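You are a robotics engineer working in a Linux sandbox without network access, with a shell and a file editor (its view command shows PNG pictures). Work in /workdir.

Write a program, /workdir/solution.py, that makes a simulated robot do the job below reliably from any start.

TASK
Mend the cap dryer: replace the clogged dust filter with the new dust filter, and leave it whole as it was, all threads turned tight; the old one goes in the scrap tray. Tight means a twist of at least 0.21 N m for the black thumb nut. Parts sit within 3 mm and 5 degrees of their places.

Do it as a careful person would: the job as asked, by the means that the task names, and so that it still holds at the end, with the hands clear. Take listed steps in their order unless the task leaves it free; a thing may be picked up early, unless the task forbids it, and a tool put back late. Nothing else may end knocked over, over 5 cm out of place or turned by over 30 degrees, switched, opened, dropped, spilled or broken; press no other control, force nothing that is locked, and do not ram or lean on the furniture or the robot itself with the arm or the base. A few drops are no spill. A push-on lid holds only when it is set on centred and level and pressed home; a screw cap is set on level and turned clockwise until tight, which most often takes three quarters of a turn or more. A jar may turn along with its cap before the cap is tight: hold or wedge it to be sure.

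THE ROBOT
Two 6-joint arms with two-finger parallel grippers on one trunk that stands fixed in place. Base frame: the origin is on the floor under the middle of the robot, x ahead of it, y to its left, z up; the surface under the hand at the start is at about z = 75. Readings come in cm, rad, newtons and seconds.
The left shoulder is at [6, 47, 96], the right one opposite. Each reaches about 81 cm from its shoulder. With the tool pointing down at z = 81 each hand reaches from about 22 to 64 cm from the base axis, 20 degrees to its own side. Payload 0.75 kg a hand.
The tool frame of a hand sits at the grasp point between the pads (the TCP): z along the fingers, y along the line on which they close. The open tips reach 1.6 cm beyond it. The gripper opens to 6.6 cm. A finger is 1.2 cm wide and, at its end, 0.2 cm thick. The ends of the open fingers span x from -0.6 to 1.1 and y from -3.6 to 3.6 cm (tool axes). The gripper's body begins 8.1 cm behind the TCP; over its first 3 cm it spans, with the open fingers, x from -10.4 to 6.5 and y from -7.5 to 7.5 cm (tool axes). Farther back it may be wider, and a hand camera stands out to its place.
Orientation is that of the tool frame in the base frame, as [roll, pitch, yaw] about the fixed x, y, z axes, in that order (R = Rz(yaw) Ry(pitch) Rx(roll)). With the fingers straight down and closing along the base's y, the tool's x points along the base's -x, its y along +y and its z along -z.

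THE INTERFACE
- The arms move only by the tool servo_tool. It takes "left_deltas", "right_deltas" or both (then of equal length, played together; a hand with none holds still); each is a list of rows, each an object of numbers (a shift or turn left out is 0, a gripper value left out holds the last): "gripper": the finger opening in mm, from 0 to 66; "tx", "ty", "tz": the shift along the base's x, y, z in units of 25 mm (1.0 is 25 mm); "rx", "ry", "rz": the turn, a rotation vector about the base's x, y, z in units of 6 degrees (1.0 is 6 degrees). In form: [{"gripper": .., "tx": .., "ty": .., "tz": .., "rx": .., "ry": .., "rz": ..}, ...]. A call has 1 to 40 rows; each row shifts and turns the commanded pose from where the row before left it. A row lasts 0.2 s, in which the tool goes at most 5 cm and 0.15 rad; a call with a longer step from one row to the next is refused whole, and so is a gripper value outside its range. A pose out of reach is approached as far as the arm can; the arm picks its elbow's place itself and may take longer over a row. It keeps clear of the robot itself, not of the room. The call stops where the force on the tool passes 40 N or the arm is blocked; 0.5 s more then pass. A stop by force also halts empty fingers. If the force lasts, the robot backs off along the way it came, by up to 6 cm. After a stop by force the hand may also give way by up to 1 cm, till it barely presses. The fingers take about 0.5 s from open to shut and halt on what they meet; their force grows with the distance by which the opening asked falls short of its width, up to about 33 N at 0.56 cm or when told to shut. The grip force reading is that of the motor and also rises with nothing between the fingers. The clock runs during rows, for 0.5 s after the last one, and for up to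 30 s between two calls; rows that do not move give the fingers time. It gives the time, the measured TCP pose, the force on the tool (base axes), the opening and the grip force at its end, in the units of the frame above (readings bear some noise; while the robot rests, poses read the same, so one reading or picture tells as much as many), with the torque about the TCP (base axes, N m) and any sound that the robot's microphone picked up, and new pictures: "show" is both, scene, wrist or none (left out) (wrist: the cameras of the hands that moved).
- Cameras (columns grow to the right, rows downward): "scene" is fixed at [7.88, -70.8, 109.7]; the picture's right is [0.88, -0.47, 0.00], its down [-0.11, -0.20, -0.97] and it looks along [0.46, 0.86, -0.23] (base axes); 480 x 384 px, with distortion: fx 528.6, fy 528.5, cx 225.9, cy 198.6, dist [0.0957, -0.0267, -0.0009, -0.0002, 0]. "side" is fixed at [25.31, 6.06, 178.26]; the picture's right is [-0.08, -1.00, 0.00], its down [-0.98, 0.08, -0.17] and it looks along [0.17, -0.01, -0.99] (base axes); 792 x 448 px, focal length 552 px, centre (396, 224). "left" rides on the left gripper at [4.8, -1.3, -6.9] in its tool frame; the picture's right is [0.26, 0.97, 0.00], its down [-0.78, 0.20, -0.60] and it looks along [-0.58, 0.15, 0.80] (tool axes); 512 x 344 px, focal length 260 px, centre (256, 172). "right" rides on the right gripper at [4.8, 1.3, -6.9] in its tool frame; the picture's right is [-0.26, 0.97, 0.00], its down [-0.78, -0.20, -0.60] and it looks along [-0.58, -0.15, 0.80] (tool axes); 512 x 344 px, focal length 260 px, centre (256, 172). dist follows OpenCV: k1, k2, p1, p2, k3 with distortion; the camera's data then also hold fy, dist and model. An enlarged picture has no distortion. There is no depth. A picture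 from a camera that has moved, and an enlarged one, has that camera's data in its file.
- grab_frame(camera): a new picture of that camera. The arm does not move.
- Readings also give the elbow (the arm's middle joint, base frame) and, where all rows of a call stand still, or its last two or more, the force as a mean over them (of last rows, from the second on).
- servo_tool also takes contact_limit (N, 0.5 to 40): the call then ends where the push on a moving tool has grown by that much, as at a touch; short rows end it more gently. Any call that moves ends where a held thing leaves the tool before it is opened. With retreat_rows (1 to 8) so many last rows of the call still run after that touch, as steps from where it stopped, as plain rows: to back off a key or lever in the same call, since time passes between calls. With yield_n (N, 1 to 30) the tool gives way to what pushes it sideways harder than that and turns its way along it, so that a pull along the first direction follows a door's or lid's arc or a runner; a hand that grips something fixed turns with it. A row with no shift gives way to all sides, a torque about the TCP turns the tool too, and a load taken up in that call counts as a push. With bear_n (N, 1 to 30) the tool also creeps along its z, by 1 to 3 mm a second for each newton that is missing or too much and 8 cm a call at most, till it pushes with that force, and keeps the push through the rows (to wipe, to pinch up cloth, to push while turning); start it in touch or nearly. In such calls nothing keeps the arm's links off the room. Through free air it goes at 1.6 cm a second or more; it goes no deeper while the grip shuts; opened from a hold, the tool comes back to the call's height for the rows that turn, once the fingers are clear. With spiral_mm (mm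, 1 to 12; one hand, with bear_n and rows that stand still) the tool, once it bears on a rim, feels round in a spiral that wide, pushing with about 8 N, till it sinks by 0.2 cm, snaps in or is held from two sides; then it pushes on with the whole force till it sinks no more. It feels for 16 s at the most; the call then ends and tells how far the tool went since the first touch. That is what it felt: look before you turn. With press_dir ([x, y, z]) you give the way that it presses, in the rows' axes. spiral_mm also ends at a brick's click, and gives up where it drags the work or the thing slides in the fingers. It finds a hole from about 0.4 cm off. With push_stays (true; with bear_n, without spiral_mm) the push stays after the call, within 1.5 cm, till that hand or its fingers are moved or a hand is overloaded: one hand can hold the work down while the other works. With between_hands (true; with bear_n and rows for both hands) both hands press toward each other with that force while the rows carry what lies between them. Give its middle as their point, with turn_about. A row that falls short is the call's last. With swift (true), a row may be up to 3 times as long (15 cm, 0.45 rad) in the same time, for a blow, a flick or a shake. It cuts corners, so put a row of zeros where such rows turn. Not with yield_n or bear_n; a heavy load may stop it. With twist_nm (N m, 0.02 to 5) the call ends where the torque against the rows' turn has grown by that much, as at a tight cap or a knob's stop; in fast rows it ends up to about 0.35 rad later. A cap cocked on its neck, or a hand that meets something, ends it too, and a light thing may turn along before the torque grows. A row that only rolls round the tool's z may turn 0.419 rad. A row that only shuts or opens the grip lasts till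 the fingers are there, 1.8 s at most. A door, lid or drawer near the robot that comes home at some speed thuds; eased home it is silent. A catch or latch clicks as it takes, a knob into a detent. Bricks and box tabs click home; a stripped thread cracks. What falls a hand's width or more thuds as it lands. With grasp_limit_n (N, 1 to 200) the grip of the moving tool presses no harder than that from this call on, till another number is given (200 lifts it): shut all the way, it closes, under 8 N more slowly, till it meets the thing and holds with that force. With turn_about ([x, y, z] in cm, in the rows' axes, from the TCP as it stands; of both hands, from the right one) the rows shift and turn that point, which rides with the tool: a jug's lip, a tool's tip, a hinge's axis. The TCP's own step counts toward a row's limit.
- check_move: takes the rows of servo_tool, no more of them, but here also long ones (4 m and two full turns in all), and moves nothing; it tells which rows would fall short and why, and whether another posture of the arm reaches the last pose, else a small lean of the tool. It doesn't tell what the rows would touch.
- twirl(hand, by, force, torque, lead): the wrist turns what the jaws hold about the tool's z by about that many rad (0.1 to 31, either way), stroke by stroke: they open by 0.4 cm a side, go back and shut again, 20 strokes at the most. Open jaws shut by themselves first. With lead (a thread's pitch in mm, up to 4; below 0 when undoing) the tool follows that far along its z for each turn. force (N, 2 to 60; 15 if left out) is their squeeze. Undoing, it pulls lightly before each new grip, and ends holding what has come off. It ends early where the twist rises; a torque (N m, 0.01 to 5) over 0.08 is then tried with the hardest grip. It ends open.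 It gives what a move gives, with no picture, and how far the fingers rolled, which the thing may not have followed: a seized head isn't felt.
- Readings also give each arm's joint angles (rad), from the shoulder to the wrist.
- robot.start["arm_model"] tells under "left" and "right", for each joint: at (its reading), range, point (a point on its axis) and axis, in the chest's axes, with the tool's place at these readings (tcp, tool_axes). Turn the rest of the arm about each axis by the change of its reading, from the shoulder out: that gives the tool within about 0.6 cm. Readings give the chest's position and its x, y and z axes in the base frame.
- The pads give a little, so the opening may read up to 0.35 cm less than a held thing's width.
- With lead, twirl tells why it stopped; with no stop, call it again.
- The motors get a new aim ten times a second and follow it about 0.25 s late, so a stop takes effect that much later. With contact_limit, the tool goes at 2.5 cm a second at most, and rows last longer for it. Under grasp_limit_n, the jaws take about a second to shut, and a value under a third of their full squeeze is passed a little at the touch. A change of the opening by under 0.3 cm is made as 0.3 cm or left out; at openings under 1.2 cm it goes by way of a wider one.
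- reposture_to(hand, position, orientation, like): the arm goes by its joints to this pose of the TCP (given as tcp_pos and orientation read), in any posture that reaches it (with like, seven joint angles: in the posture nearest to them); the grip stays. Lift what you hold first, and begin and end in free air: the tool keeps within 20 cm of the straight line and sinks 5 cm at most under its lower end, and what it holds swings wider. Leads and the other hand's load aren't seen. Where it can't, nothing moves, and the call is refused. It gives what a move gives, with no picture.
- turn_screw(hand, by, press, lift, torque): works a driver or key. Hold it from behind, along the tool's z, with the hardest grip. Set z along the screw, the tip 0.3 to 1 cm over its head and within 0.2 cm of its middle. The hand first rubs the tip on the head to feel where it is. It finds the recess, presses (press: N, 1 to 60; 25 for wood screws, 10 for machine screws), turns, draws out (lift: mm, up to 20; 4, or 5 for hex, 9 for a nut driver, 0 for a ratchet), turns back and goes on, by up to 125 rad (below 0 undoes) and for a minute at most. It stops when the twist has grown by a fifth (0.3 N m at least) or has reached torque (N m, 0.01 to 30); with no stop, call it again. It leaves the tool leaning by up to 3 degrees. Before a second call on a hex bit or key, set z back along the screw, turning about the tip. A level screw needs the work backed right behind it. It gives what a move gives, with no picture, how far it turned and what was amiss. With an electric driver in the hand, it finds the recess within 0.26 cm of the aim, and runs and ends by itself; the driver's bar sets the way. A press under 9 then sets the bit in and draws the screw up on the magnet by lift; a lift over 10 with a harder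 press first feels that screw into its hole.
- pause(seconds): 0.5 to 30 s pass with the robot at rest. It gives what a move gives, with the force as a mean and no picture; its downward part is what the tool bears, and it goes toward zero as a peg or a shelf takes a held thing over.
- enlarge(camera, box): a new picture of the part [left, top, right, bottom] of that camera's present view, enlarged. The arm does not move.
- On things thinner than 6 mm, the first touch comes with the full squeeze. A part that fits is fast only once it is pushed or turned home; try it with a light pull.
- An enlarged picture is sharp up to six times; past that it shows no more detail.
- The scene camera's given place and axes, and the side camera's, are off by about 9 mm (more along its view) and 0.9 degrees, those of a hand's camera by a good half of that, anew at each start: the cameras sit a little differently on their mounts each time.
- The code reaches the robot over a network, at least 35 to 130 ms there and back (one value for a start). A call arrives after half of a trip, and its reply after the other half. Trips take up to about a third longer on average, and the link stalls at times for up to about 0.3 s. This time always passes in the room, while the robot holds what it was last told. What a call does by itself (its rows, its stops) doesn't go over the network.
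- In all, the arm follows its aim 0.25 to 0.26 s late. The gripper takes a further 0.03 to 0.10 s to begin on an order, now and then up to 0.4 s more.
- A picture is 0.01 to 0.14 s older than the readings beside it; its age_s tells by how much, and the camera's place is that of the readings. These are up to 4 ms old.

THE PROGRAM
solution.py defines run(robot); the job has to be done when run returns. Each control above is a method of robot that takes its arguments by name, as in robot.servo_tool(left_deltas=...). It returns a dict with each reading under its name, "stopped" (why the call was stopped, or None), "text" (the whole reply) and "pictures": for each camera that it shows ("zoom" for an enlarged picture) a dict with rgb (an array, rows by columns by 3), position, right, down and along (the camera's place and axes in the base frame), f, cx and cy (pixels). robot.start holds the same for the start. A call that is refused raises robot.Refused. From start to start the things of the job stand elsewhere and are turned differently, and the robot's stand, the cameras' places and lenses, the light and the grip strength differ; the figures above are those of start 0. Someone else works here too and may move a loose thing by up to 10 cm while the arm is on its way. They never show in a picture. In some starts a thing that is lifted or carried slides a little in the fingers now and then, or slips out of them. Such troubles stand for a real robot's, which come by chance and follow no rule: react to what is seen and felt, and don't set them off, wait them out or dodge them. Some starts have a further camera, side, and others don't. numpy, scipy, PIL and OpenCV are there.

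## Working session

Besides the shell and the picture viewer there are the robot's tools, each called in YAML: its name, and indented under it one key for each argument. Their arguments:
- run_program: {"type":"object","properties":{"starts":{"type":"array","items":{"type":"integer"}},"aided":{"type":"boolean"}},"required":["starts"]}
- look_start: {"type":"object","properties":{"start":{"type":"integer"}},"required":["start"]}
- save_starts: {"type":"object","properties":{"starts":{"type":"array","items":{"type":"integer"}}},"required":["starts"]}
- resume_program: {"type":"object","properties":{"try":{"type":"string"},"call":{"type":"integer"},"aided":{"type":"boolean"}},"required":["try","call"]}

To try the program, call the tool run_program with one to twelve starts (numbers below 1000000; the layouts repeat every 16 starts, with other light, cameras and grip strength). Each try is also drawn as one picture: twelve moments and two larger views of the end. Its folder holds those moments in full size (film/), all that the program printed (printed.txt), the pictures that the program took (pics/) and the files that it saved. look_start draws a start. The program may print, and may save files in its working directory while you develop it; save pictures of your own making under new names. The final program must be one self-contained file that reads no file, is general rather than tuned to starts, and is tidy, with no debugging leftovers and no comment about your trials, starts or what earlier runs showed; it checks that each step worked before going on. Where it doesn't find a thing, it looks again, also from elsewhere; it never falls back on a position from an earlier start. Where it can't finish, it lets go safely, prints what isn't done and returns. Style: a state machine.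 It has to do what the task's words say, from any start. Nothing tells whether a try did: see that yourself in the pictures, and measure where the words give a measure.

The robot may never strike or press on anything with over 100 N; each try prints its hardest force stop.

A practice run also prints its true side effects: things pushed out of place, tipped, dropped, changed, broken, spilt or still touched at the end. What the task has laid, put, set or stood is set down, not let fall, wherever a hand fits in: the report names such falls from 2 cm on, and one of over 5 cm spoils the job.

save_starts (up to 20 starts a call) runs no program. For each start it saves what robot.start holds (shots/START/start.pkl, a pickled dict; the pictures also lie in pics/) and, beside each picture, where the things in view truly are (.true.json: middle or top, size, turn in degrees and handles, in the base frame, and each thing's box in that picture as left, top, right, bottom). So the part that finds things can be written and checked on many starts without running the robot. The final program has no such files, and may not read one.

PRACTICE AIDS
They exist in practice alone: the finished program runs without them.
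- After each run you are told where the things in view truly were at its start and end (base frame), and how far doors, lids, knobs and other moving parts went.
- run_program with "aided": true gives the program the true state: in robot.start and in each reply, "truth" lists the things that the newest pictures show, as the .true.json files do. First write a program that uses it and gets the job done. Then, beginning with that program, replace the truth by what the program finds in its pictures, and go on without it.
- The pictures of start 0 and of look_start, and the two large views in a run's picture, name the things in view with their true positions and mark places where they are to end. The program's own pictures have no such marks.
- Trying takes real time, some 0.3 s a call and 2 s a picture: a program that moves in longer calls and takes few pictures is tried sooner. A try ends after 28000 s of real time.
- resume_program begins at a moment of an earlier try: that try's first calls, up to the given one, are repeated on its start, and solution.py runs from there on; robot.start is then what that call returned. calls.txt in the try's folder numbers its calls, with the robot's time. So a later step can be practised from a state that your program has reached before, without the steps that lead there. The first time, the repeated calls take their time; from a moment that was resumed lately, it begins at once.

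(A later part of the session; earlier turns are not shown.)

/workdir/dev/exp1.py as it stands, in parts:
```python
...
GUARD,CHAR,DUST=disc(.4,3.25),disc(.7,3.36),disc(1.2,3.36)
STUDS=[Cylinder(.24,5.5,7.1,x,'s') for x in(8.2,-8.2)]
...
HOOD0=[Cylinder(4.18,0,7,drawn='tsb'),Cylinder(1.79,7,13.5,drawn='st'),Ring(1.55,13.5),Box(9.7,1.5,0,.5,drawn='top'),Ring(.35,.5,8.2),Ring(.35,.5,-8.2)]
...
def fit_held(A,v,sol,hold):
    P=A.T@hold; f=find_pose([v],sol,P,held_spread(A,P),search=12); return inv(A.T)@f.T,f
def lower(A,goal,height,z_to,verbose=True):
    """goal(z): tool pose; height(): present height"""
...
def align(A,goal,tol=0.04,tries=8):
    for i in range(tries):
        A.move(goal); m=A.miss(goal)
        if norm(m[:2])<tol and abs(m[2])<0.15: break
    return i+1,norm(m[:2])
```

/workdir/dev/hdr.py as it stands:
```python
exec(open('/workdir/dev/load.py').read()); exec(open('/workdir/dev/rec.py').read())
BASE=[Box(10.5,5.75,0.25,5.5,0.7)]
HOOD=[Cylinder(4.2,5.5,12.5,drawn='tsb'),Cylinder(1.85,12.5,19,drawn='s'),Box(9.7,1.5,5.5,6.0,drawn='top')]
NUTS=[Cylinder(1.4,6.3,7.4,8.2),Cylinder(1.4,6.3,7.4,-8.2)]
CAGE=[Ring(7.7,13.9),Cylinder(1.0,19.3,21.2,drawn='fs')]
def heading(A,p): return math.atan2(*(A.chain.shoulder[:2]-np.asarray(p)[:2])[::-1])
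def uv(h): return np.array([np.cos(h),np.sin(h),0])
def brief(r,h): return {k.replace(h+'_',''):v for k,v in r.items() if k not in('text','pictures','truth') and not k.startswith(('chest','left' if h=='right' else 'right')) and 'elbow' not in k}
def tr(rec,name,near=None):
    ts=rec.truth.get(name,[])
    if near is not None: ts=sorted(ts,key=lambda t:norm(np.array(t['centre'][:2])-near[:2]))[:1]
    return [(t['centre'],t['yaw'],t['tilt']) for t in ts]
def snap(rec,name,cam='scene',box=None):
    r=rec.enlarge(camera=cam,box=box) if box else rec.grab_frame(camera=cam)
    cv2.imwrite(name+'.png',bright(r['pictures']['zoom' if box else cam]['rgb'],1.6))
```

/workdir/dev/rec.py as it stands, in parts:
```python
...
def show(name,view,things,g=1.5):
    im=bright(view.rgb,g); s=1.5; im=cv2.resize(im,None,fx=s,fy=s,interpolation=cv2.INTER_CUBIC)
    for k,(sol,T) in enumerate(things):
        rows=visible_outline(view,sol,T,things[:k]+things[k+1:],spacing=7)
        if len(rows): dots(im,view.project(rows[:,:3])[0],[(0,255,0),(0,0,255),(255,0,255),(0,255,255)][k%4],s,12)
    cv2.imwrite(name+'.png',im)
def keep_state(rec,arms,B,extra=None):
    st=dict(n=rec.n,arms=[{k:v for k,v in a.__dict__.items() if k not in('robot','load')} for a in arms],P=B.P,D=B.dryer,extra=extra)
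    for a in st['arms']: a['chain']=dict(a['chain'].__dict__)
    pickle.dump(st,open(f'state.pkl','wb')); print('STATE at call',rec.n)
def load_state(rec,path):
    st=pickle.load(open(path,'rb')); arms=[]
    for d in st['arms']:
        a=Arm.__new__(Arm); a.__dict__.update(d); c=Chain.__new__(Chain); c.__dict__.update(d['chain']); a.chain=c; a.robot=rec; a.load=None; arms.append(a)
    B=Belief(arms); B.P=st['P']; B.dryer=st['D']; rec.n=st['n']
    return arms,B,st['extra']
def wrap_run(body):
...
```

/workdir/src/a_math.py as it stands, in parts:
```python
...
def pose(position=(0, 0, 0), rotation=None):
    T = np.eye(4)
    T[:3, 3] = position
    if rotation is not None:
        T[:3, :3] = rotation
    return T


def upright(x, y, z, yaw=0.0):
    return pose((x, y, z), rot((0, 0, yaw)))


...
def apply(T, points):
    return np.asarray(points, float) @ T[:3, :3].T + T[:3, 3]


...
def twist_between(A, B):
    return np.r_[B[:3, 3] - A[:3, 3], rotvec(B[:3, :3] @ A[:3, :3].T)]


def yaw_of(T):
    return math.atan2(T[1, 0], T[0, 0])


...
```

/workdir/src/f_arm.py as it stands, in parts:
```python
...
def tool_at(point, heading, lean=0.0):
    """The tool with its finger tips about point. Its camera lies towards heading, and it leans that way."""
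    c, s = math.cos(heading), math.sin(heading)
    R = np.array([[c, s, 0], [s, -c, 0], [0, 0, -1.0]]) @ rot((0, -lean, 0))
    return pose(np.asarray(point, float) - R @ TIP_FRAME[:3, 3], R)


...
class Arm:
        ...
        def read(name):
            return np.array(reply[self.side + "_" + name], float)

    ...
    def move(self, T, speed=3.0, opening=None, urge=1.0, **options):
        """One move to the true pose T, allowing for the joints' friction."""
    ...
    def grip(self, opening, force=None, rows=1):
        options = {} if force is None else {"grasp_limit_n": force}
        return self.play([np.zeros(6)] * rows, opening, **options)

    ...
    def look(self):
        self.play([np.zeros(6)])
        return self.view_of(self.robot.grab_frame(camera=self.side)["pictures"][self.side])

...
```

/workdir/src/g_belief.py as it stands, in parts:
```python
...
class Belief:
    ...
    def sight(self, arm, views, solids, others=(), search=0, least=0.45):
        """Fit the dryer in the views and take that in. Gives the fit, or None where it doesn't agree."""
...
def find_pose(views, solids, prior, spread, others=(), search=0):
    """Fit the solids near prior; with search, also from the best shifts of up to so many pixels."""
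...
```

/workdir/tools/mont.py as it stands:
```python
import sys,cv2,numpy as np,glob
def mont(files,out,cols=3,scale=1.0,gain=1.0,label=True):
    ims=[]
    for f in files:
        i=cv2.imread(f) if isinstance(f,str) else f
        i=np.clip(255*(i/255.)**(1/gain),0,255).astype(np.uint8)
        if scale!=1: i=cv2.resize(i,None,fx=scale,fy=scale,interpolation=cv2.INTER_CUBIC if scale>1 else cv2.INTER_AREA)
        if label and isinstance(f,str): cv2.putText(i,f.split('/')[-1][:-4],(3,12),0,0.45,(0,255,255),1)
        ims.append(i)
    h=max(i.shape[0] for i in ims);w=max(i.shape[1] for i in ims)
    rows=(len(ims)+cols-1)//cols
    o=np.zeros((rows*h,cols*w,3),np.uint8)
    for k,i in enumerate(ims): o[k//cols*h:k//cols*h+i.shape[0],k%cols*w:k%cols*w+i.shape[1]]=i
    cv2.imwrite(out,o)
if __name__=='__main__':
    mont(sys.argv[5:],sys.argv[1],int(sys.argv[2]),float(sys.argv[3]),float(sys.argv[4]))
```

View /workdir/v/m.png

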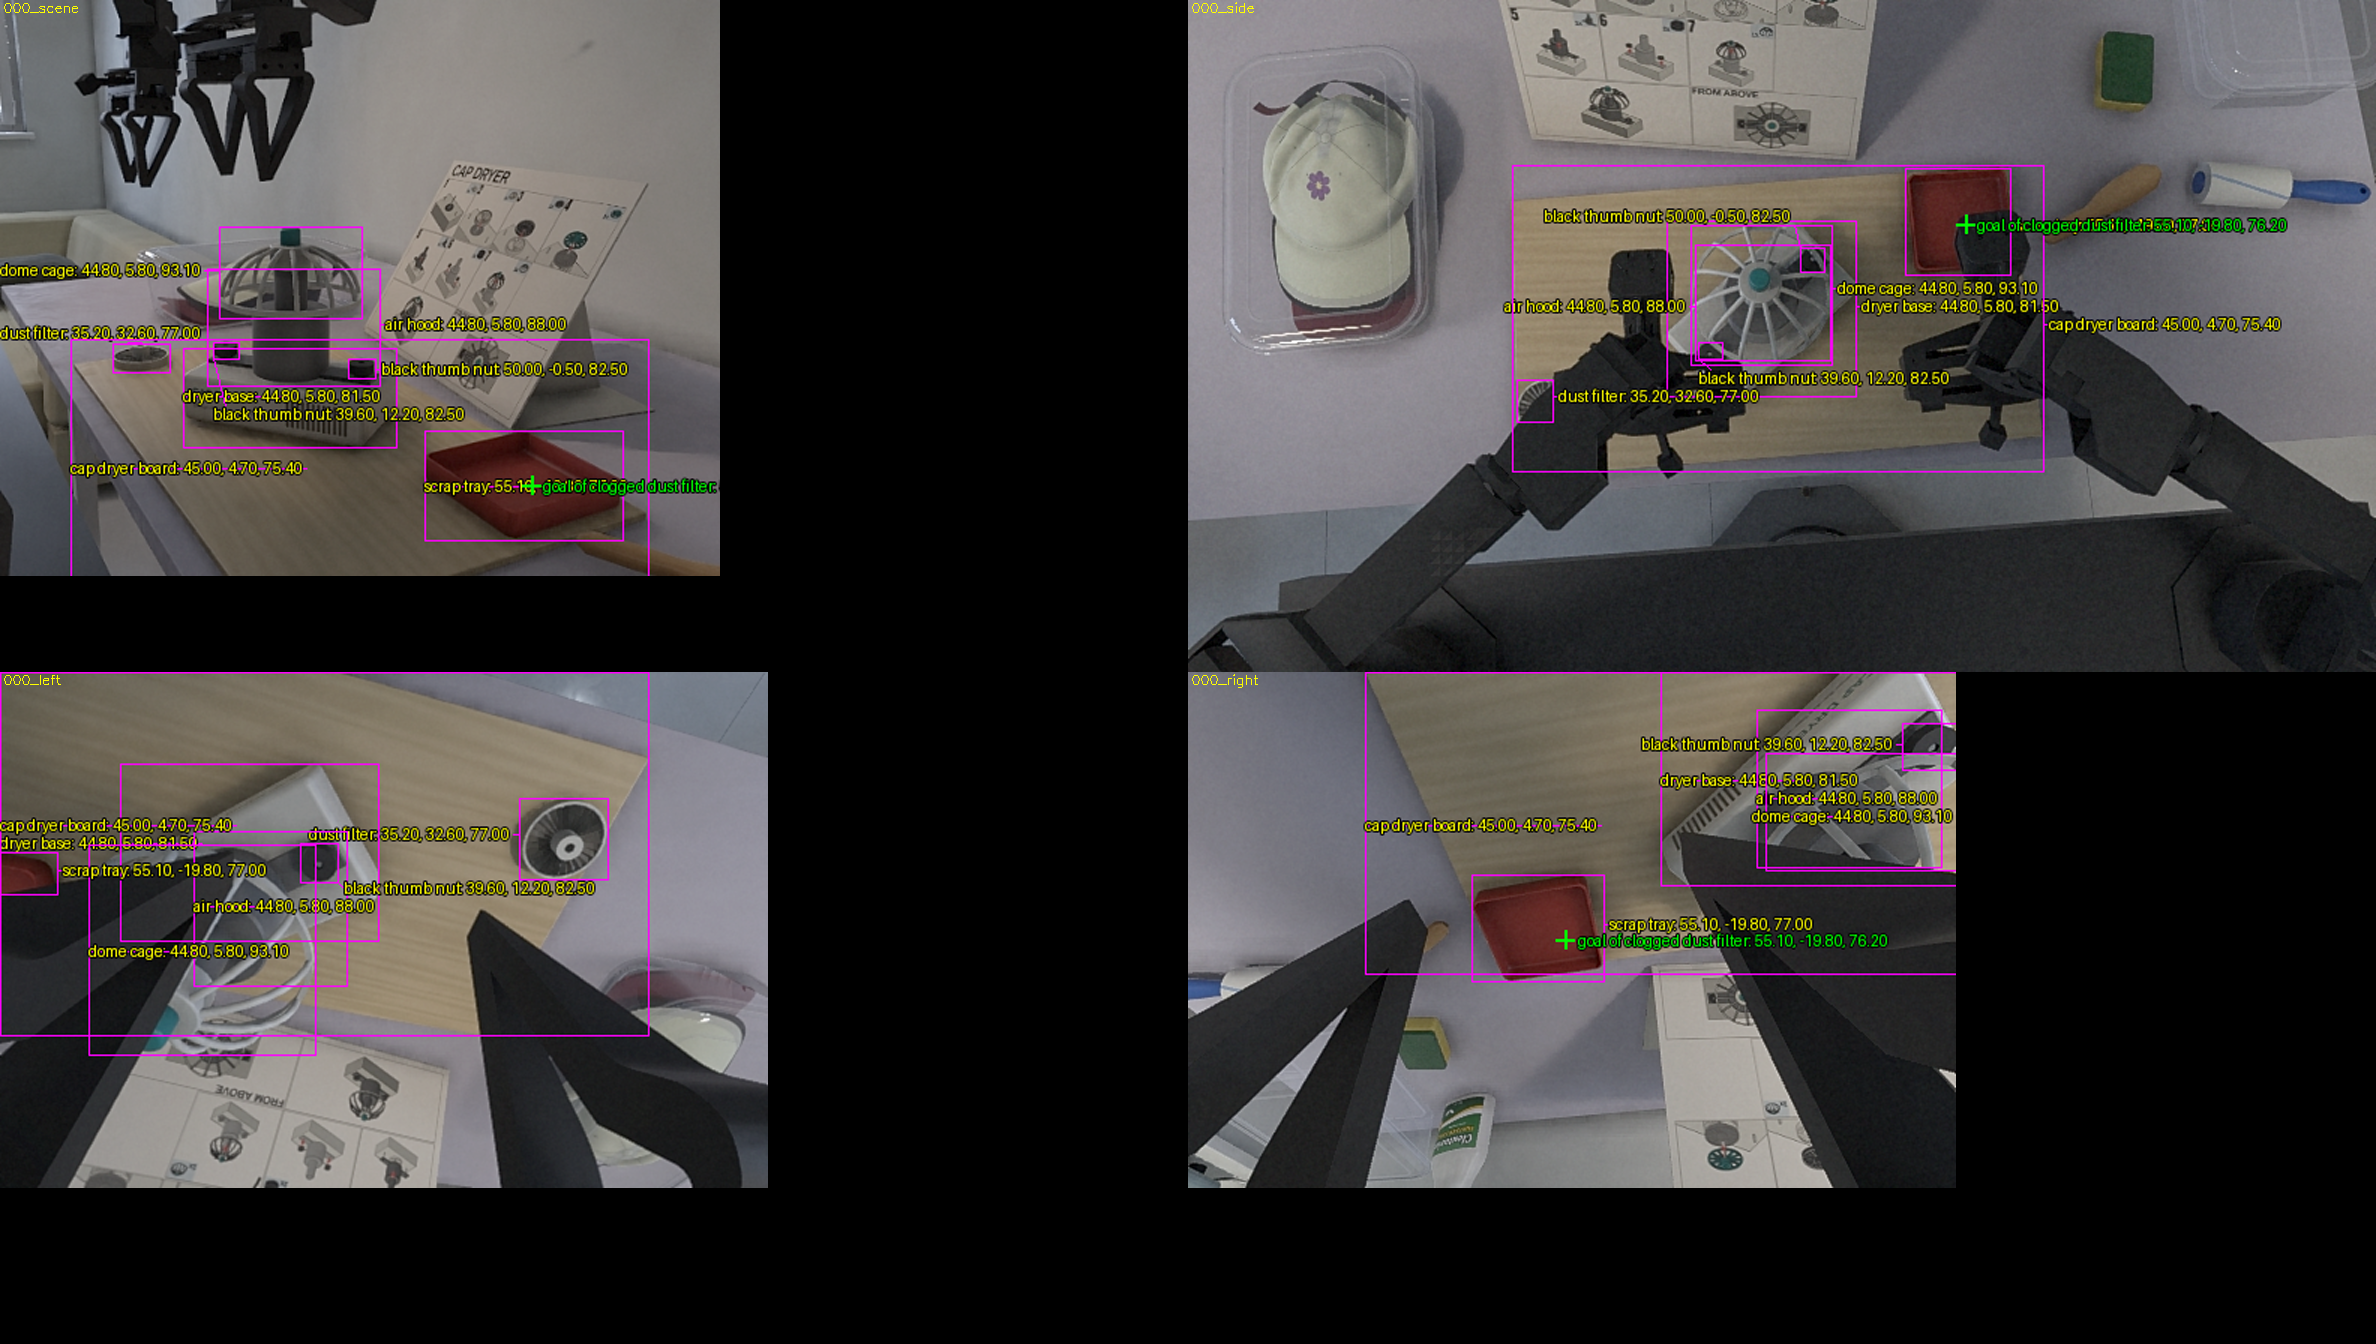

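```bash
cd /workdir && ls runs/017_start4 runs/014_start4 && cat runs/017_start4/log.txt | tail -40 && tail -30 runs/017_start4/printed.txt; tail -5 runs/017_start4/calls.txt; cat runs/014_start4/log.txt | tail -30
```

```text
runs/014_start4:
b0.png
b1.png
b10.png
b11.png
b12.png
b13.png
b2.png
b3.png
b30.png
b31.png
b32.png
b33.png
b4.png
b5.png
b6.png
b7.png
b8.png
b9.png
calls.txt
film
film.png
log.pkl
log.txt
pics
printed.txt
solution.py
state.pkl

runs/017_start4:
a0.png
a1.png
a2.png
calls.txt
film
film.png
log.pkl
log.txt
o0.png
o1.png
o2.png
pics
printed.txt
s0.png
s1.png
solution.py
state.pkl
z0.pkl
z0.png
z1.pkl
z1.png
z2.pkl
z2.png
None [ 0.06 -0.09  0.4 ] [-0.5  0.   0.1]
None [ 0.   -0.    0.19] [-0.4 -0.1 -0.1]
None [ 0.08 -0.06  0.31] [-0.4 -0.2  0.2]
None [ 0.08 -0.04  0.47] [-0.3 -0.4 -0.1]
None [ 0.09 -0.07  0.4 ] [-0.5 -0.1 -0.1]
stopped in row 6 (left hand): the held thing left the tool; the commanded pose is now the measured one [-0.14  0.   -0.82] [  2.2  13.3 -78.1]
None [ 0.04  0.22 -0.35] [-0.  -1.3 -0.3]
pull [-2.8  2.7 -4. ] [ 0.07 -0.04  0.02] [-0.3  0.   0. ]
hood 3.4
STATE at call 202
17 [ 0.5 -1.5 -6.1] None None [0.13 0.06 0.2 ] [-0.1 -0.3  0.1]
17.5 [ 0.5 -2.7 -7.3] None None [0.11 0.01 0.11] [ 0.1 -0.   0.1]
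18 [-0.4 -1.6 -6.9] None None [0.04 0.07 0.12] [-0.1 -0.1  0.2]
19 [ 2.1 -1.  -5.5] None None [-0.1  -0.03 -0.17] [ 0.1  0.2 -0.1]
21 [ 0.4 -2.1 -6.3] None None [-0.1  -0.03 -0.19] [0.  0.2 0. ]
23 [ 0.5 -0.8 -6.2] None None [-0.09 -0.03 -0.05] [0.  0.2 0.1]
25 [ 0.7 -1.4 -5.5] None None [-0.02 -0.01 -0.03] [-0.2 -0.3  0. ]
[ 1.5 -0.2  3.1]
(0.881578947368421, 67)
(0.8095238095238095, 68)
(0.8559322033898306, 101)
[{'name': 'dryer base', 'centre': [34.1, 10.2, 81.5], 'size': [21.0, 11.5, 11.5], 'yaw': -103.0, 'tilt': 0, 'foot_top_z': [75.8, 87.3]}]
[{'name': 'dust filter', 'centre': [29.5, 32.3, 77.0], 'size': [7.2, 7.2, 2.5], 'yaw': 156.0, 'tilt': 0, 'foot_top_z': [75.8, 78.3]}]
[{'name': 'filter guard', 'centre': [34.1, 10.3, 86.6], 'size': [7.2, 7.2, 1.7], 'yaw': -101.0, 'tilt': 0, 'foot_top_z': [85.8, 87.5]}]
[{'name': 'air hood', 'centre': [48.1, 13.4, 82.5], 'size': [19.4, 8.4, 13.5], 'yaw': -103.0, 'tilt': 0, 'foot_top_z': [75.8, 89.3]}]
[{'name': 'dome cage', 'centre': [45.0, 32.1, 79.7], 'size': [15.4, 15.4, 7.8], 'yaw': -11.0, 'tilt': 0, 'foot_top_z': [75.8, 83.6]}]
[{'name': 'black thumb nut', 'centre': [39.5, 23.5, 76.5], 'size': [2.8, 2.8, 1.4], 'yaw': -92.0, 'tilt': 0, 'foot_top_z': [75.8, 77.2]}, {'name': 'black thumb nut', 'centre': [35.9, -17.1, 76.5], 'size': [2.8, 2.8, 1.4], 'yaw': -96.0, 'tilt': 180, 'foot_top_z': [75.8, 77.2]}]
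[{'name': 'dryer scrap', 'top': [46.4, -12.1, 76.2], 'size': [11.9, 11.9], 'yaw': -91.0}]
[{'name': 'cap dryer board', 'centre': [36.7, 12.4, 75.4], 'size': [64.0, 35.0, 0.8], 'yaw': -90.0, 'tilt': 0, 'foot_top_z': [75.0, 75.8]}]
[{'name': 'scrap tray', 'centre': [46.4, -12.1, 77.0], 'size': [12.5, 12.5, 2.5], 'yaw': -91.0, 'tilt': 0, 'foot_top_z': [75.8, 78.3]}]
[{'name': 'cap brush', 'centre': [45.9, -32.8, 76.6], 'size': [17.5, 3.8, 3.2], 'yaw': -62.0, 'tilt': 0, 'foot_top_z': [75.0, 78.2]}]
[{'name': 'cap dryer leaflet', 'centre': [70.8, 7.0, 88.3], 'size': [42.0, 19.3, 26.5], 'yaw': -91.0, 'tilt': 0, 'foot_top_z': [75.0, 101.5]}]
[{'name': 'lint roller roll', 'centre': [47.2, -50.7, 77.6], 'moves': 'turns', 'axis': [0.14, 0.99, 0.0], 'pivot': [46.5, -56.0, 77.6], 'now': 0.0, 'shut_open': [0.0, 360.0]}]
[{'name': 'lint roller', 'centre': [46.5, -55.8, 77.6], 'size': [21.3, 3.0, 2.9], 'yaw': 82.0, 'tilt': 0, 'foot_top_z': [76.2, 79.0], 'handles': [[45.7, -61.4, 77.6]]}]
[{'name': 'baseball cap', 'centre': [54.4, 60.4, 82.4], 'corners': [[65.7, 63.1, 83.0], [40.6, 67.8, 78.8], [39.8, 55.6, 78.0], [62.3, 53.0, 81.0]], 'top_z': 85.4, 'own_corners': [[41.5, 68.4, 78.8], [41.5, 54.1, 77.7], [62.3, 53.0, 81.0], [62.0, 66.6, 83.2]], 'lies_open': 0.71}, {'name': 'baseball cap', 'centre': [52.2, 61.4, 79.9], 'corners': [[60.5, 54.8, 77.6], [65.0, 70.7, 81.2], [36.5, 67.2, 76.9], [37.4, 53.7, 76.7]], 'top_z': 85.0, 'own_corners': [[37.3, 68.0, 76.5], [38.3, 53.0, 76.3], [59.3, 53.8, 76.5], [65.0, 70.7, 81.2]], 'lies_open': 0.68}]
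[{'name': 'box lid', 'centre': [51.3, 60.8, 85.0], 'size': [23.3, 36.7, 1.5], 'yaw': -88.0, 'tilt': 0, 'foot_top_z': [84.2, 85.8]}]
[{'name': 'storage box', 'centre': [51.3, 60.8, 80.0], 'size': [22.4, 35.8, 10.0], 'yaw': -88.0, 'tilt': 0, 'foot_top_z': [75.0, 85.0]}]
[{'name': 'charcoal filter', 'centre': [34.1, 10.3, 84.8], 'size': [7.2, 7.2, 2.0], 'yaw': -101.0, 'tilt': 0, 'foot_top_z': [83.8, 85.8]}]
[{'name': 'clogged dust filter', 'centre': [34.1, 10.3, 82.5], 'size': [7.2, 7.2, 2.5], 'yaw': -103.0, 'tilt': 0, 'foot_top_z': [81.3, 83.8]}]
STATE at call 231
227 547.4 s enlarge
228 550.1 s servo_tool
229 550.9 s servo_tool
230 550.9 s grab_frame
231 551.1 s enlarge
[-0.16 -0.15 -0.05] [0.1 0.1 0. ] [ 2.   13.    2.57 -2.   -2.    2.  ]
[0.1  0.07 0.01] [-0.2 -0.2  0.2] [-0.97 10.18  3.    2.   -2.    0.09]
[0.04 0.   0.12] [-0.3 -0.1  0.1] [-2.    8.27  3.    2.   -2.   -2.  ]
[ 0.03 -0.03  0.3 ] [ 0.1 -0.  -0.2] [ -0.16 -13.    -2.7   -2.     2.     0.49]
[ 0.07 -0.07  0.01] [ 0.1  0.1 -0.2] [ 0.87 -9.7  -3.   -2.    2.   -0.58]
[ 0.11 -0.19  0.08] [-0.1 -0.2  0.4] [ 1.95 13.   -3.   -1.19  1.26  2.  ]
163 0 [([35.9, 18.4, 82.6], 159.0, 0)] [([34.1, 10.4, 81.5], -103.0, 0)] [-0.19  0.18 -0.24] [ 0.   0.2 -0.2] [-1.76  1.03  3.    2.   -2.   -2.  ]
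176 1 [([35.8, 18.5, 82.6], 30.0, 0)] [([34.0, 10.5, 81.5], -102.0, 0)] [-0.03  0.05 -0.16] [0.2 0.1 0.4] [ 0.42 -0.17  0.24 -2.   -2.    2.  ]
188 2 [([35.8, 18.5, 82.7], -106.0, 0)] [([34.0, 10.5, 81.5], -102.0, 0)] [0.06 0.03 0.02] [ 0.1 -0.1 -0.3] [-0.13  3.81 -0.93 -1.45  0.31 -2.  ]
199 3 [([35.7, 18.6, 82.8], 114.0, 0)] [([34.0, 10.6, 81.5], -102.0, 0)] [-0.    0.08 -0.05] [-0.1 -0.   0.1] [-2.   -3.62  3.    1.73 -2.   -1.66]
211 4 [([35.7, 18.6, 82.8], -16.0, 0)] [([34.0, 10.6, 81.5], -102.0, 0)] [ 0.07 -0.16  0.14] [-0.1 -0.1 -0.2] [ 1.65 -3.33 -3.   -1.04  2.    0.36]
224 5 [([35.8, 18.5, 82.9], -152.0, 0)] [([34.1, 10.5, 81.5], -102.0, 0)] [-0.04  0.08 -0.11] [-0.1  0.1  0.1] [-1.75  1.08  3.    2.   -2.   -2.  ]
236 6 [([35.8, 18.5, 82.9], 73.0, 0)] [([34.1, 10.5, 81.5], -102.0, 0)] [-0.01  0.08 -0.04] [-0.   0.2 -0.4] [-2.   -1.29  0.81  2.    2.   -2.  ]
248 7 [([35.9, 18.5, 83.0], -61.0, 0)] [([34.1, 10.5, 81.5], -102.0, 0)] [ 0.01 -0.   -0.08] [ 0.1 -0.   0.5] [ 1.68  2.59  0.55 -2.   -2.    2.  ]
260 8 [([35.8, 18.5, 83.1], 165.0, 0)] [([34.1, 10.5, 81.5], -102.0, 0)] [-0.04  0.04  0.05] [ 0.1  0.1 -0.2] [-0.07 -1.74 -0.31  1.15  2.   -2.  ]
272 9 [([35.8, 18.6, 83.1], 26.0, 0)] [([34.1, 10.5, 81.5], -102.0, 0)] [-0.04  0.05 -0.06] [-0.  -0.1 -0. ] [ 0.05 -5.58  3.   -0.35 -2.    0.02]
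285 10 [([35.8, 18.5, 83.1], -95.0, 0)] [([34.1, 10.5, 81.5], -102.0, 0)] [-0.09  0.06 -0.08] [ 0.3 -0.1 -0. ] [ 2.   -2.47  3.   -2.    0.85  2.  ]
297 11 [([35.9, 18.5, 83.1], 142.0, 0)] [([34.1, 10.5, 81.5], -102.0, 0)] [-0.06  0.02 -0.04] [-0.1  0.1 -0.3] [-2.   -0.57  2.52  2.   -0.37 -2.  ]
309 12 [([35.9, 18.5, 83.1], 34.0, 0)] [([34.1, 10.5, 81.5], -102.0, 0)] [-0.02  0.05  0.03] [0.1 0.2 0. ] [-1.66 -0.03 -0.87  1.11  2.   -2.  ]
322 13 [([35.9, 18.5, 83.1], -93.0, 0)] [([34.1, 10.5, 81.5], -102.0, 0)] [-0.04  0.03 -0.1 ] [0.  0.1 0.1] [-0.29  1.11  1.76  0.64 -2.    1.83]
STATE at call 131
2.77
[35.1  17.91 83.44] [ 4.1 -2.8 -5.1] 2.77
324 30 [([35.8, 18.6, 83.5], -93.0, 0)] [([34.1, 10.5, 81.5], -102.0, 0)] [ 0.09 -0.08 -0.41] [ 0.1 -0.1  0.4] [ -1.82 -12.58  -3.    -0.33   2.    -2.  ]
[34.99 18.02 83.78] [ 2.3 -1.7 -6.6] 2.77
325 31 [([35.7, 18.7, 83.8], -93.0, 1)] [([34.1, 10.5, 81.5], -102.0, 0)] [ 0.19 -0.18 -0.75] [ 0.1 -0.3  0.3] [ -1.18 -12.75  -3.    -2.     1.09  -0.36]
[34.9  18.03 84.12] [ 2.7 -2.4 -6.4] 2.77
326 32 [([35.7, 18.7, 84.2], -93.0, 1)] [([34.1, 10.5, 81.5], -102.0, 0)] [ 0.28 -0.2  -1.09] [ 0.2 -0.3  0.3] [ -2.   -12.18  -3.    -2.     2.     2.  ]
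[34.86 18.15 84.56] [ 1.9 -2.7 -5.5] 2.77
327 33 [([35.6, 18.8, 84.6], -93.0, 0)] [([34.1, 10.5, 81.5], -102.0, 0)] [ 0.33 -0.31 -1.53] [ 0.2 -0.4  0.2] [ -0.88 -11.06  -3.    -0.2   -0.4   -1.53]
```

```bash
cd /workdir && cat runs/017_start4/solution.py; echo ------; cat runs/014_start4/solution.py
```

```text
exec(open('/workdir/dev/hdr.py').read())
def body(rec):
    arms,B,_=load_state(rec,'/workdir/runs/014_start4/state.pkl'); L,R=arms
    lean=np.radians(-8); s=-1
    def at(z,turn=0,p=None):
        T=tool_at(apply(B.dryer,(s*8.2,0,z)) if p is None else (p[0],p[1],B.dryer[2,3]+z),yaw_of(B.dryer)+(s>0)*np.pi,lean); T=T@pose((0.27,0,0))
        return T@pose((0,0,0),rot((0,0,turn)))
    def strokes(n,a,force,**kw):
        ax=L.reading[:3,2]; k=math.ceil(abs(a)/0.4); Z=np.zeros(6); t=np.r_[0,0,0,ax*a/k]
        return L.play(([Z]+[t]*k+[Z,Z]+[-t]*k+[Z])*n,([0]*(k+2)+[3.8]*(k+2))*n,grasp_limit_n=force,**kw)
    def park(p):
        L.settle(at(7.2),0.12); L.grip(0,40); L.move(at(7.6)); print('pull',L.force,fmt(L.miss(at(7.6)))); assert L.force[2]>-9; L.move(at(10)); L.move(at(14)); L.move(at(14,0,p)); L.move(at(2,0,p)); L.move(at(0.9,0,p)); L.move(at(0.6,0,p)); L.grip(3.8); L.move(at(20,0,p))
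    park((39,23))
    s=1
    L.move(at(26)); L.move(at(12))
    M=BASE+HOOD+NUTS[:1]; B.loosen(0.2,0.02)
    v=L.look(); f=B.sight(L,[v],M,search=10); show('a0',v,[(M,B.dryer)]); print(f.share)
    for z in (9,7.6,7.0,6.65): r=L.move(at(z,.7)); print(fmt(L.miss(at(z,.7))),1000*L.slack)
    L.move(at(6.65,.7),urge=0)
    strokes(1,-0.4,40)
    for i in range(12):
        L.move(at(6.7+min(.6,i*0.06),0.7),urge=0.3); r=strokes(3,-1.4,8); print(r['stopped'],fmt(L.miss(at(6.7+min(.6,i*0.06),0.7))))
        if r['stopped']: L.grip(3.8)
    park((25,12))
    c=B.dryer[:3,3]; hd=yaw_of(B.dryer)-np.pi/2
    def H(z,p=c): return tool_at((p[0],p[1],c[2]+z),hd,0.1)
    L.move(H(26),opening=5.5); v=L.look(); show('a1',v,[(BASE+HOOD,B.dryer)]); L.move(H(18)); L.settle(H(16.5),0.1); L.grip(0,40); print('hood',L.opening)
    keep_state(rec,arms,B)
    for z in (17,17.5,18,19,21,23,25):
        r=L.move(H(z)); print(z,L.force,r['stopped'],r.get('sound'),fmt(L.miss(H(z))))
    v=L.look(); show('a2',v,[(BASE,B.dryer)]); snap(rec,'s0','scene',[150,150,300,270])
    p=(47.5,13)
    L.move(H(25,p)); L.move(H(12,p)); L.move(H(11.2,p)); L.move(H(11,p)); print(L.force); L.grip(6.6); L.move(H(25,p))
    snap(rec,'s1','scene',[185,200,265,264])
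    for k,(dh,d,z,ln) in enumerate([(0,2,17,0),(.7,7,12,.5),(0,11,9,.9)]):
        h0=heading(L,c)+dh
        L.move(tool_at(c+uv(h0)*d+z*UP,h0,ln))
        v=L.look(); f=B.sight(L,[v],BASE,search=10); print(f and (f.share,f.count)); show(f'o{k}',v,[(BASE,B.dryer)])
        z=L.look_closer(v,apply(B.dryer,(0,0,8.5)),4.5); show(f'z{k}',z,[(BASE,B.dryer)],2)
        pickle.dump((z.rgb,z.f,z.centre,inv(B.dryer)@z.camera),open(f'z{k}.pkl','wb'))
    for n,ts in rec.truth.items(): print(ts)
    keep_state(rec,arms,B)
run=wrap_run(body)
------
exec(open('/workdir/dev/hdr.py').read())
def body(rec):
    arms,B,_=load_state(rec,'/workdir/runs/010_start4/state.pkl'); L,R=arms
    M=BASE+HOOD+NUTS
    L.move(tool_at(L.tips+16*UP,heading(L,L.tips)))
    lean=np.radians(-8)
    def at(z,turn=0):
        T=tool_at(apply(B.dryer,(-8.2,0,z)),yaw_of(B.dryer),lean); T=T@pose((0.27,0,0))
        return T@pose((0,0,0),rot((0,0,turn)))
    L.move(at(24),opening=4.0); L.move(at(12))
    v=L.look(); f=B.sight(L,[v],M,search=10)
    for z in (9,7.6,7.0,6.65,6.65,6.65,6.65): r=L.move(at(z,.7)); print(fmt(L.miss(at(z,.7))),1000*L.slack)
    L.move(at(6.65,.7),urge=0)
    nut=apply(B.dryer,(-8.2,0,7))
    def strokes(n,a,force):
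        ax=L.reading[:3,2]; k=math.ceil(abs(a)/0.4); Z=np.zeros(6); t=np.r_[0,0,0,ax*a/k]
        return L.play(([Z]+[t]*k+[Z,Z]+[-t]*k+[Z])*n,([0]*(k+2)+[3.8]*(k+2))*n,grasp_limit_n=force)
    def report(i,z0):
        v=L.view_of(rec.grab_frame(camera='left')['pictures']['left']); show(f'b{i}',v,[(BASE,B.dryer)],2); print('%.0f'%rec.t,i,tr(rec,'black thumb nut',nut),tr(rec,'dryer base'),fmt(L.miss(at(z0,.7))),1000*L.slack)
    r=strokes(1,-0.4,40)
    z=6.65
    for i in range(20):
        z=max(z,rec.truth['black thumb nut'] and tr(rec,'black thumb nut',nut)[0][0][2]-82.5+6.7)
        L.move(at(z,0.7),urge=0.3)
        r=strokes(3,-1.4,8); report(i,z)
        if r['stopped']: print(r['stopped'])
        if i>8 and z<6.7+0.1*0.6*(i-3): break
    keep_state(rec,arms,B)
    L.grip(0,10); print(L.opening)
    for k in range(4):
        L.move(L.T@pose((0,0,-0.4))); print(L.tips,L.force,L.opening); report(30+k,z)
run=wrap_run(body)
```

```bash
cd /workdir && cat > solution.py <<'EOF'
exec(open('/workdir/dev/exp1.py').read())
def body(rec):
    arms,B,_=load_state(rec,'/workdir/runs/017_start4/state.pkl'); L,R=arms
    c=B.dryer[:3,3]; yaw=yaw_of(B.dryer); hd=yaw-np.pi/2; ln=0.05
    def D(z,dx=0,dy=0,dt=0): return B.dryer@upright(dx,dy,z,dt)
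    L.move(tool_at(L.tips+12*UP,hd,0.3)); 
    Hd=upright(47.5,13,c[2],yaw)
    L.move(tool_at(apply(Hd,(0,0,20)),hd,ln),opening=5.5)
    L.move(tool_at(apply(Hd,(0,0,15.5)),hd,ln),opening=5.5)
    v=L.look(); f=find_pose([v],HOOD0,Hd,np.diag([1,1,.1,.01,.01,.1])**2,search=20); print('hood',f.share,f.count,f.T[:3,3]); Hd=upright(*f.T[:3,3],yaw_of(f.T)); show('h0',v,[(HOOD0,f.T)])
    hd=yaw_of(Hd)-np.pi/2
    print(align(L,tool_at(apply(Hd,(0,0,11)),hd,ln),0.08)); L.grip(0,40); print(L.opening); hold=inv(L.T)@Hd
    L.move(Hd@pose((0,0,1))@inv(hold)); L.move(Hd@pose((0,0,13))@inv(hold)); L.move(D(13)@inv(hold))
    oth=[(GUARD,D(10)),(CHAR,D(8)),(DUST,D(5.5))]
    def trial(hold,dx,dy,dt,tag,full=False):
        for z in (12.2,7.9):
            L.move(D(z+.6)@inv(hold)); L.move(D(z)@inv(hold))
            v=L.look(); h0=hold; hold,f=fit_held(L,v,HOOD0,hold); print(tag,z,'held %.2f %d'%(f.share,f.count),fmt(twist_between(h0,hold)))
            f=B.sight(L,[v],BASE+STUDS,oth+[(HOOD0,L.T@hold)]); print('  dryer',f and (round(f.share,2),f.count),B.dryer[:3,3],np.degrees(yaw_of(B.dryer)).round(2))
            show(tag+'_%d'%z,v,[(BASE+STUDS,B.dryer),(HOOD0,L.T@hold)]+oth)
            pickle.dump((v.rgb,v.f,v.centre,inv(L.T@hold)@v.camera),open(f'{tag}_{z:.0f}.pkl','wb'))
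            height=lambda:(inv(B.dryer)@L.T@hold)[2,3]
            if z>10:
                print('  align',align(L,D(11)@inv(hold),0.08)); print(lower(L,lambda z:D(z)@inv(hold),height,9.8,False))
        goal=lambda z:D(z,dx,dy,dt)@inv(hold)
        print('  align',align(L,goal(7.5)))
        ok=lower(L,goal,height,4 if full else 6.6); print('  RESULT',dx,dy,dt,ok,fmt(twist_between(np.eye(4),inv(B.dryer)@L.T@hold)),tr(rec,'air hood'))
        return hold
    for k,(dx,dy,dt) in enumerate([(0,0,0),(.15,0,0),(-.15,0,0),(0,.15,0),(0,-.15,0),(0,0,.02),(0,0,-.02)]):
        hold=trial(hold,dx,dy,dt,f't{k}')
    hold=trial(hold,0,0,0,'f',True)
    L.move(L.T,urge=0); L.grip(5.5); L.move(tool_at(apply(B.dryer,(0,0,24)),hd,ln)); v=L.look(); show('e',v,[(BASE+STUDS,B.dryer),(HOOD0,D(5.5))]); print(tr(rec,'air hood'),tr(rec,'dryer base'))
    keep_state(rec,arms,B)
run=wrap_run(body)
EOF
```

```text
(no output)
```

resume_program:
  try: "017_start4"
  call: 231
  aided: true

```text
start 4: the program ran to its end; ended at 779 s after 289 calls; force stops 3, the hardest at 43 N; side effects: none; picture: runs/019_start4/film.png
truly, at the start (base frame, cm): dryer base middle [34.0, 10.4, 81.5], turned -103.0 degrees; dust filter middle [29.4, 32.5, 77.0], turned 156.0 degrees; air hood middle [34.0, 10.4, 88.0], turned -103.0 degrees; dome cage middle [34.0, 10.4, 93.1], turned -103.0 degrees; black thumb nut middle [35.9, 18.4, 82.5], turned -103.0 degrees; black thumb nut middle [32.2, 2.4, 82.5], turned -103.0 degrees; dryer scrap top [46.4, -11.9, 76.2], turned -90.0 degrees; cap dryer board middle [36.6, 12.6, 75.4], turned -90.0 degrees; scrap tray middle [46.4, -11.9, 77.0], turned -90.0 degrees; cap dryer leaflet middle [70.8, 7.0, 88.3], turned -91.0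 degrees; box lid middle [51.3, 60.8, 85.0], turned -88.0 degrees
truly, at the end (base frame, cm): dryer base middle [34.1, 10.2, 81.5], turned -103.0 degrees; dust filter middle [29.5, 32.3, 77.0], turned 156.0 degrees; charcoal filter middle [34.1, 10.3, 84.8], turned -101.0 degrees; filter guard middle [34.1, 10.3, 86.6], turned -101.0 degrees; air hood middle [48.7, 11.5, 82.5], turned -103.0 degrees; dome cage middle [45.0, 32.1, 79.7], turned -11.0 degrees; black thumb nut middle [39.5, 23.5, 76.5], turned -92.0 degrees; black thumb nut middle [35.9, -17.1, 76.5], turned -96.0 degrees; clogged dust filter middle [34.1, 10.3, 82.5], turned -103.0 degrees; dryer scrap top [46.5, -12.2, 76.2], turned -91.0 degrees; cap dryer board middle [36.7, 12.4, 75.4], turned -90.0 degrees; cap brush middle [45.9, -32.8, 76.6], turned -62.0 degrees; scrap tray middle [46.5, -12.2, 77.0], turned -91.0 degrees; cap dryer leaflet middle [70.8, 7.0, 88.3], turned -91.0 degrees; lint roller roll middle [47.2, -50.7, 77.6], turned to 0.0 degrees (shut 0.0, open 360.0); lint roller middle [46.5, -55.8, 77.6], turned 82.0 degrees
truly, parts that move: lint roller roll turns from 0 (shut) to 360 (open) degrees: 0 at the start, 0 to 0 on the way, 0 at the end
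```

```bash
cd /workdir && cat runs/019_start4/log.txt | head -60; ls runs/019_start4; rm -f v/m.png; python3 tools/mont.py v/m.png 2 1 1 runs/019_start4/{h0,t0_12}.png runs/019_start4/film/*{10,11}*
```

```text
hood 0.7604790419161677 127 [47.62 13.09 75.66]
(8, 0.7418100172030715)
0.0
t0 12.2 held 0.22 34 [-0.73  0.5  -0.01] [ 1.9 -2.5 -1. ]
  dryer None [33.58 10.02 75.73] -102.59
  align (4, 0.015371281907848804)
True
t0 7.9 held 0.28 43 [ 0.7   0.59 -0.26] [1.1 3.4 0.5]
  dryer None [33.58 10.02 75.73] -102.59
  align (8, 0.06904612812598056)
     step 0.22 z 7.53 [-0.16  0.03 -0.  ] [0.1 0.3 0. ] [ 4.  -5.3  2.9] 
     step 0.33 z 7.34 [-0.08  0.01 -0.  ] [ 0.1  0.3 -0. ] [ 3.4 -5.4  3.2] 
     step 0.22 z 7.16 [-0.03  0.02 -0.  ] [ 0.1  0.3 -0. ] [ 2.5 -3.8  3.9] 
     step 0.22 z 6.94 [ 0.02 -0.01 -0.  ] [ 0.1  0.2 -0. ] [-0.6  0.2  2.7] 
     step 0.22 z 6.74 [-0.06  0.02 -0.  ] [0.1 0.3 0.1] [ 0.9 -1.8  3.6] 
     step 0.22 z 6.49 [-0.02 -0.06  0.  ] [-0.1  0.2  0.1] [ 1.4 -2.8  3.7] 
  RESULT 0 0 0 True [-0.1   0.06  6.49] [ 0.2  0.1 -0.1] [([48.7, 11.5, 82.5], -103.0, 0)]
t1 12.2 held 0.28 43 [1.03 0.81 0.31] [0.1 5.3 0.7]
  dryer None [33.58 10.02 75.73] -102.59
  align (4, 0.019423946567848703)
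True
t1 7.9 held 0.22 32 [-0.21  0.62  0.  ] [ 1.2 -0.6  3.8]
  dryer None [33.58 10.02 75.73] -102.59
  align (8, 0.07964041231029903)
     step 0.22 z 7.19 [-0.04  0.16 -0.03] [0.4 0.2 0.3] [ 0.1 -0.8  0.3] 
     step 0.22 z 6.93 [ 0.    0.1  -0.02] [0.3 0.1 0.4] [ 2.5 -5.7  2.8] 
     step 0.22 z 6.85 [-0.03  0.1  -0.02] [0.4 0.2 0.3] [ 0.2 -1.   3.1] 
     step 0.22 z 6.71 [ 0.    0.13 -0.02] [0.2 0.  0.3] [-0.3 -0.9  3.2] 
     step 0.22 z 6.60 [-0.04  0.2  -0.03] [0.4 0.2 0.4] [ 2.2 -4.5  2.1] 
  RESULT 0.15 0 0 True [0.43 0.18 6.6 ] [ 0.3 -0.4 -0.4] [([48.7, 11.5, 82.5], -103.0, 0)]
t2 12.2 held 0.25 36 [-1.05 -0.05  0.3 ] [ 0.1 -3.7  0.4]
  dryer None [33.58 10.02 75.73] -102.59
  align (2, 0.04939965758959909)
True
t2 7.9 held 0.27 38 [ 0.39  0.6  -0.16] [-0.1  1.4  2.4]
  dryer None [33.58 10.02 75.73] -102.59
  align (5, 0.008617563711560769)
     step 0.22 z 7.43 [-0.07  0.11 -0.03] [0.5 0.1 0.1] [ 0.  -0.3  2.6] 
     step 0.22 z 7.36 [-0.04  0.09 -0.03] [0.4 0.2 0.1] [ 2.5 -4.3  3.7] 
     step 0.33 z 7.09 [-0.05  0.06 -0.03] [0.4 0.2 0. ] [ 1.3 -3.   4.1] 
     step 0.22 z 6.81 [-0.02  0.03 -0.03] [0.3 0.  0. ] [ 1.7 -2.8  3.5] 
     step 0.22 z 6.66 [-0.03  0.03 -0.03] [ 0.3  0.2 -0.1] [ 0.8 -2.1  3.8] 
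     step 0.22 z 6.59 [-0.05  0.07 -0.04] [0.6 0.2 0. ] [ 1.  -1.8  3.9] 
  RESULT -0.15 0 0 True [0.05 0.17 6.59] [ 0.4 -0.5 -0. ] [([48.7, 11.5, 82.5], -103.0, 0)]
t3 12.2 held 0.29 48 [-1.13  0.32  0.17] [ 0.8 -4.2 -0.4]
  dryer None [33.58 10.02 75.73] -102.59
  align (2, 0.047270574549510135)
False
t3 7.9 held 0.35 51 [ 1.38  0.13 -0.08] [0.4 5.3 0.8]
  dryer (1.0, 29) [33.58 10.01 75.72] -102.6
  align (8, 0.0591652649090827)
     step 0.22 z 7.59 [-0.1   0.07 -0.03] [0.4 0.1 0.1] [ 2.  -4.7  2.7] 
     step 0.33 z 7.25 [-0.02 -0.03 -0.01] [0.1 0.1 0.1] [ 4.  -7.9  3.1] 
     step 0.22 z 7.09 [-0.    0.05 -0.03] [ 0.3 -0.   0.1] [-1.2  1.5  0.7] 
     step 0.22 z 7.07 [-0.04  0.05 -0.04] [ 0.4 -0.   0.1] [-1.   1.5  1.9] 
     step 0.33 z 7.03 [-0.06  0.03 -0.03] [ 0.3 -0.   0.1] [ 0.5 -0.2  2.5] 
     step 0.44 z 6.96 [-0.08  0.04 -0.03] [0.3 0.1 0.1] [ 0.5 -1.2  3.4] 
  RESULT 0 0.15 0 False [0.1  0.29 6.96] [ 0.2 -0.3 -0.1] [([48.7, 11.5, 82.5], -103.0, 0)]
t4 12.2 held 0.19 28 [ 0.46  0.48 -0.12] [0.3 1.6 0.9]
  dryer None [33.58 10.01 75.72] -102.6
calls.txt
e.png
f_12.pkl
f_12.png
f_7.png
f_8.pkl
film
film.png
h0.png
log.pkl
log.txt
pics
printed.txt
solution.py
state.pkl
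t0_12.pkl
t0_12.png
t0_7.png
t0_8.pkl
t1_12.pkl
t1_12.png
t1_7.png
t1_8.pkl
t2_12.pkl
t2_12.png
t2_7.png
t2_8.pkl
t3_12.pkl
t3_12.png
t3_7.png
t3_8.pkl
t4_12.pkl
t4_12.png
t4_7.png
t4_8.pkl
t5_12.pkl
t5_12.png
t5_7.png
t5_8.pkl
t6_12.pkl
t6_12.png
t6_7.png
t6_8.pkl
```

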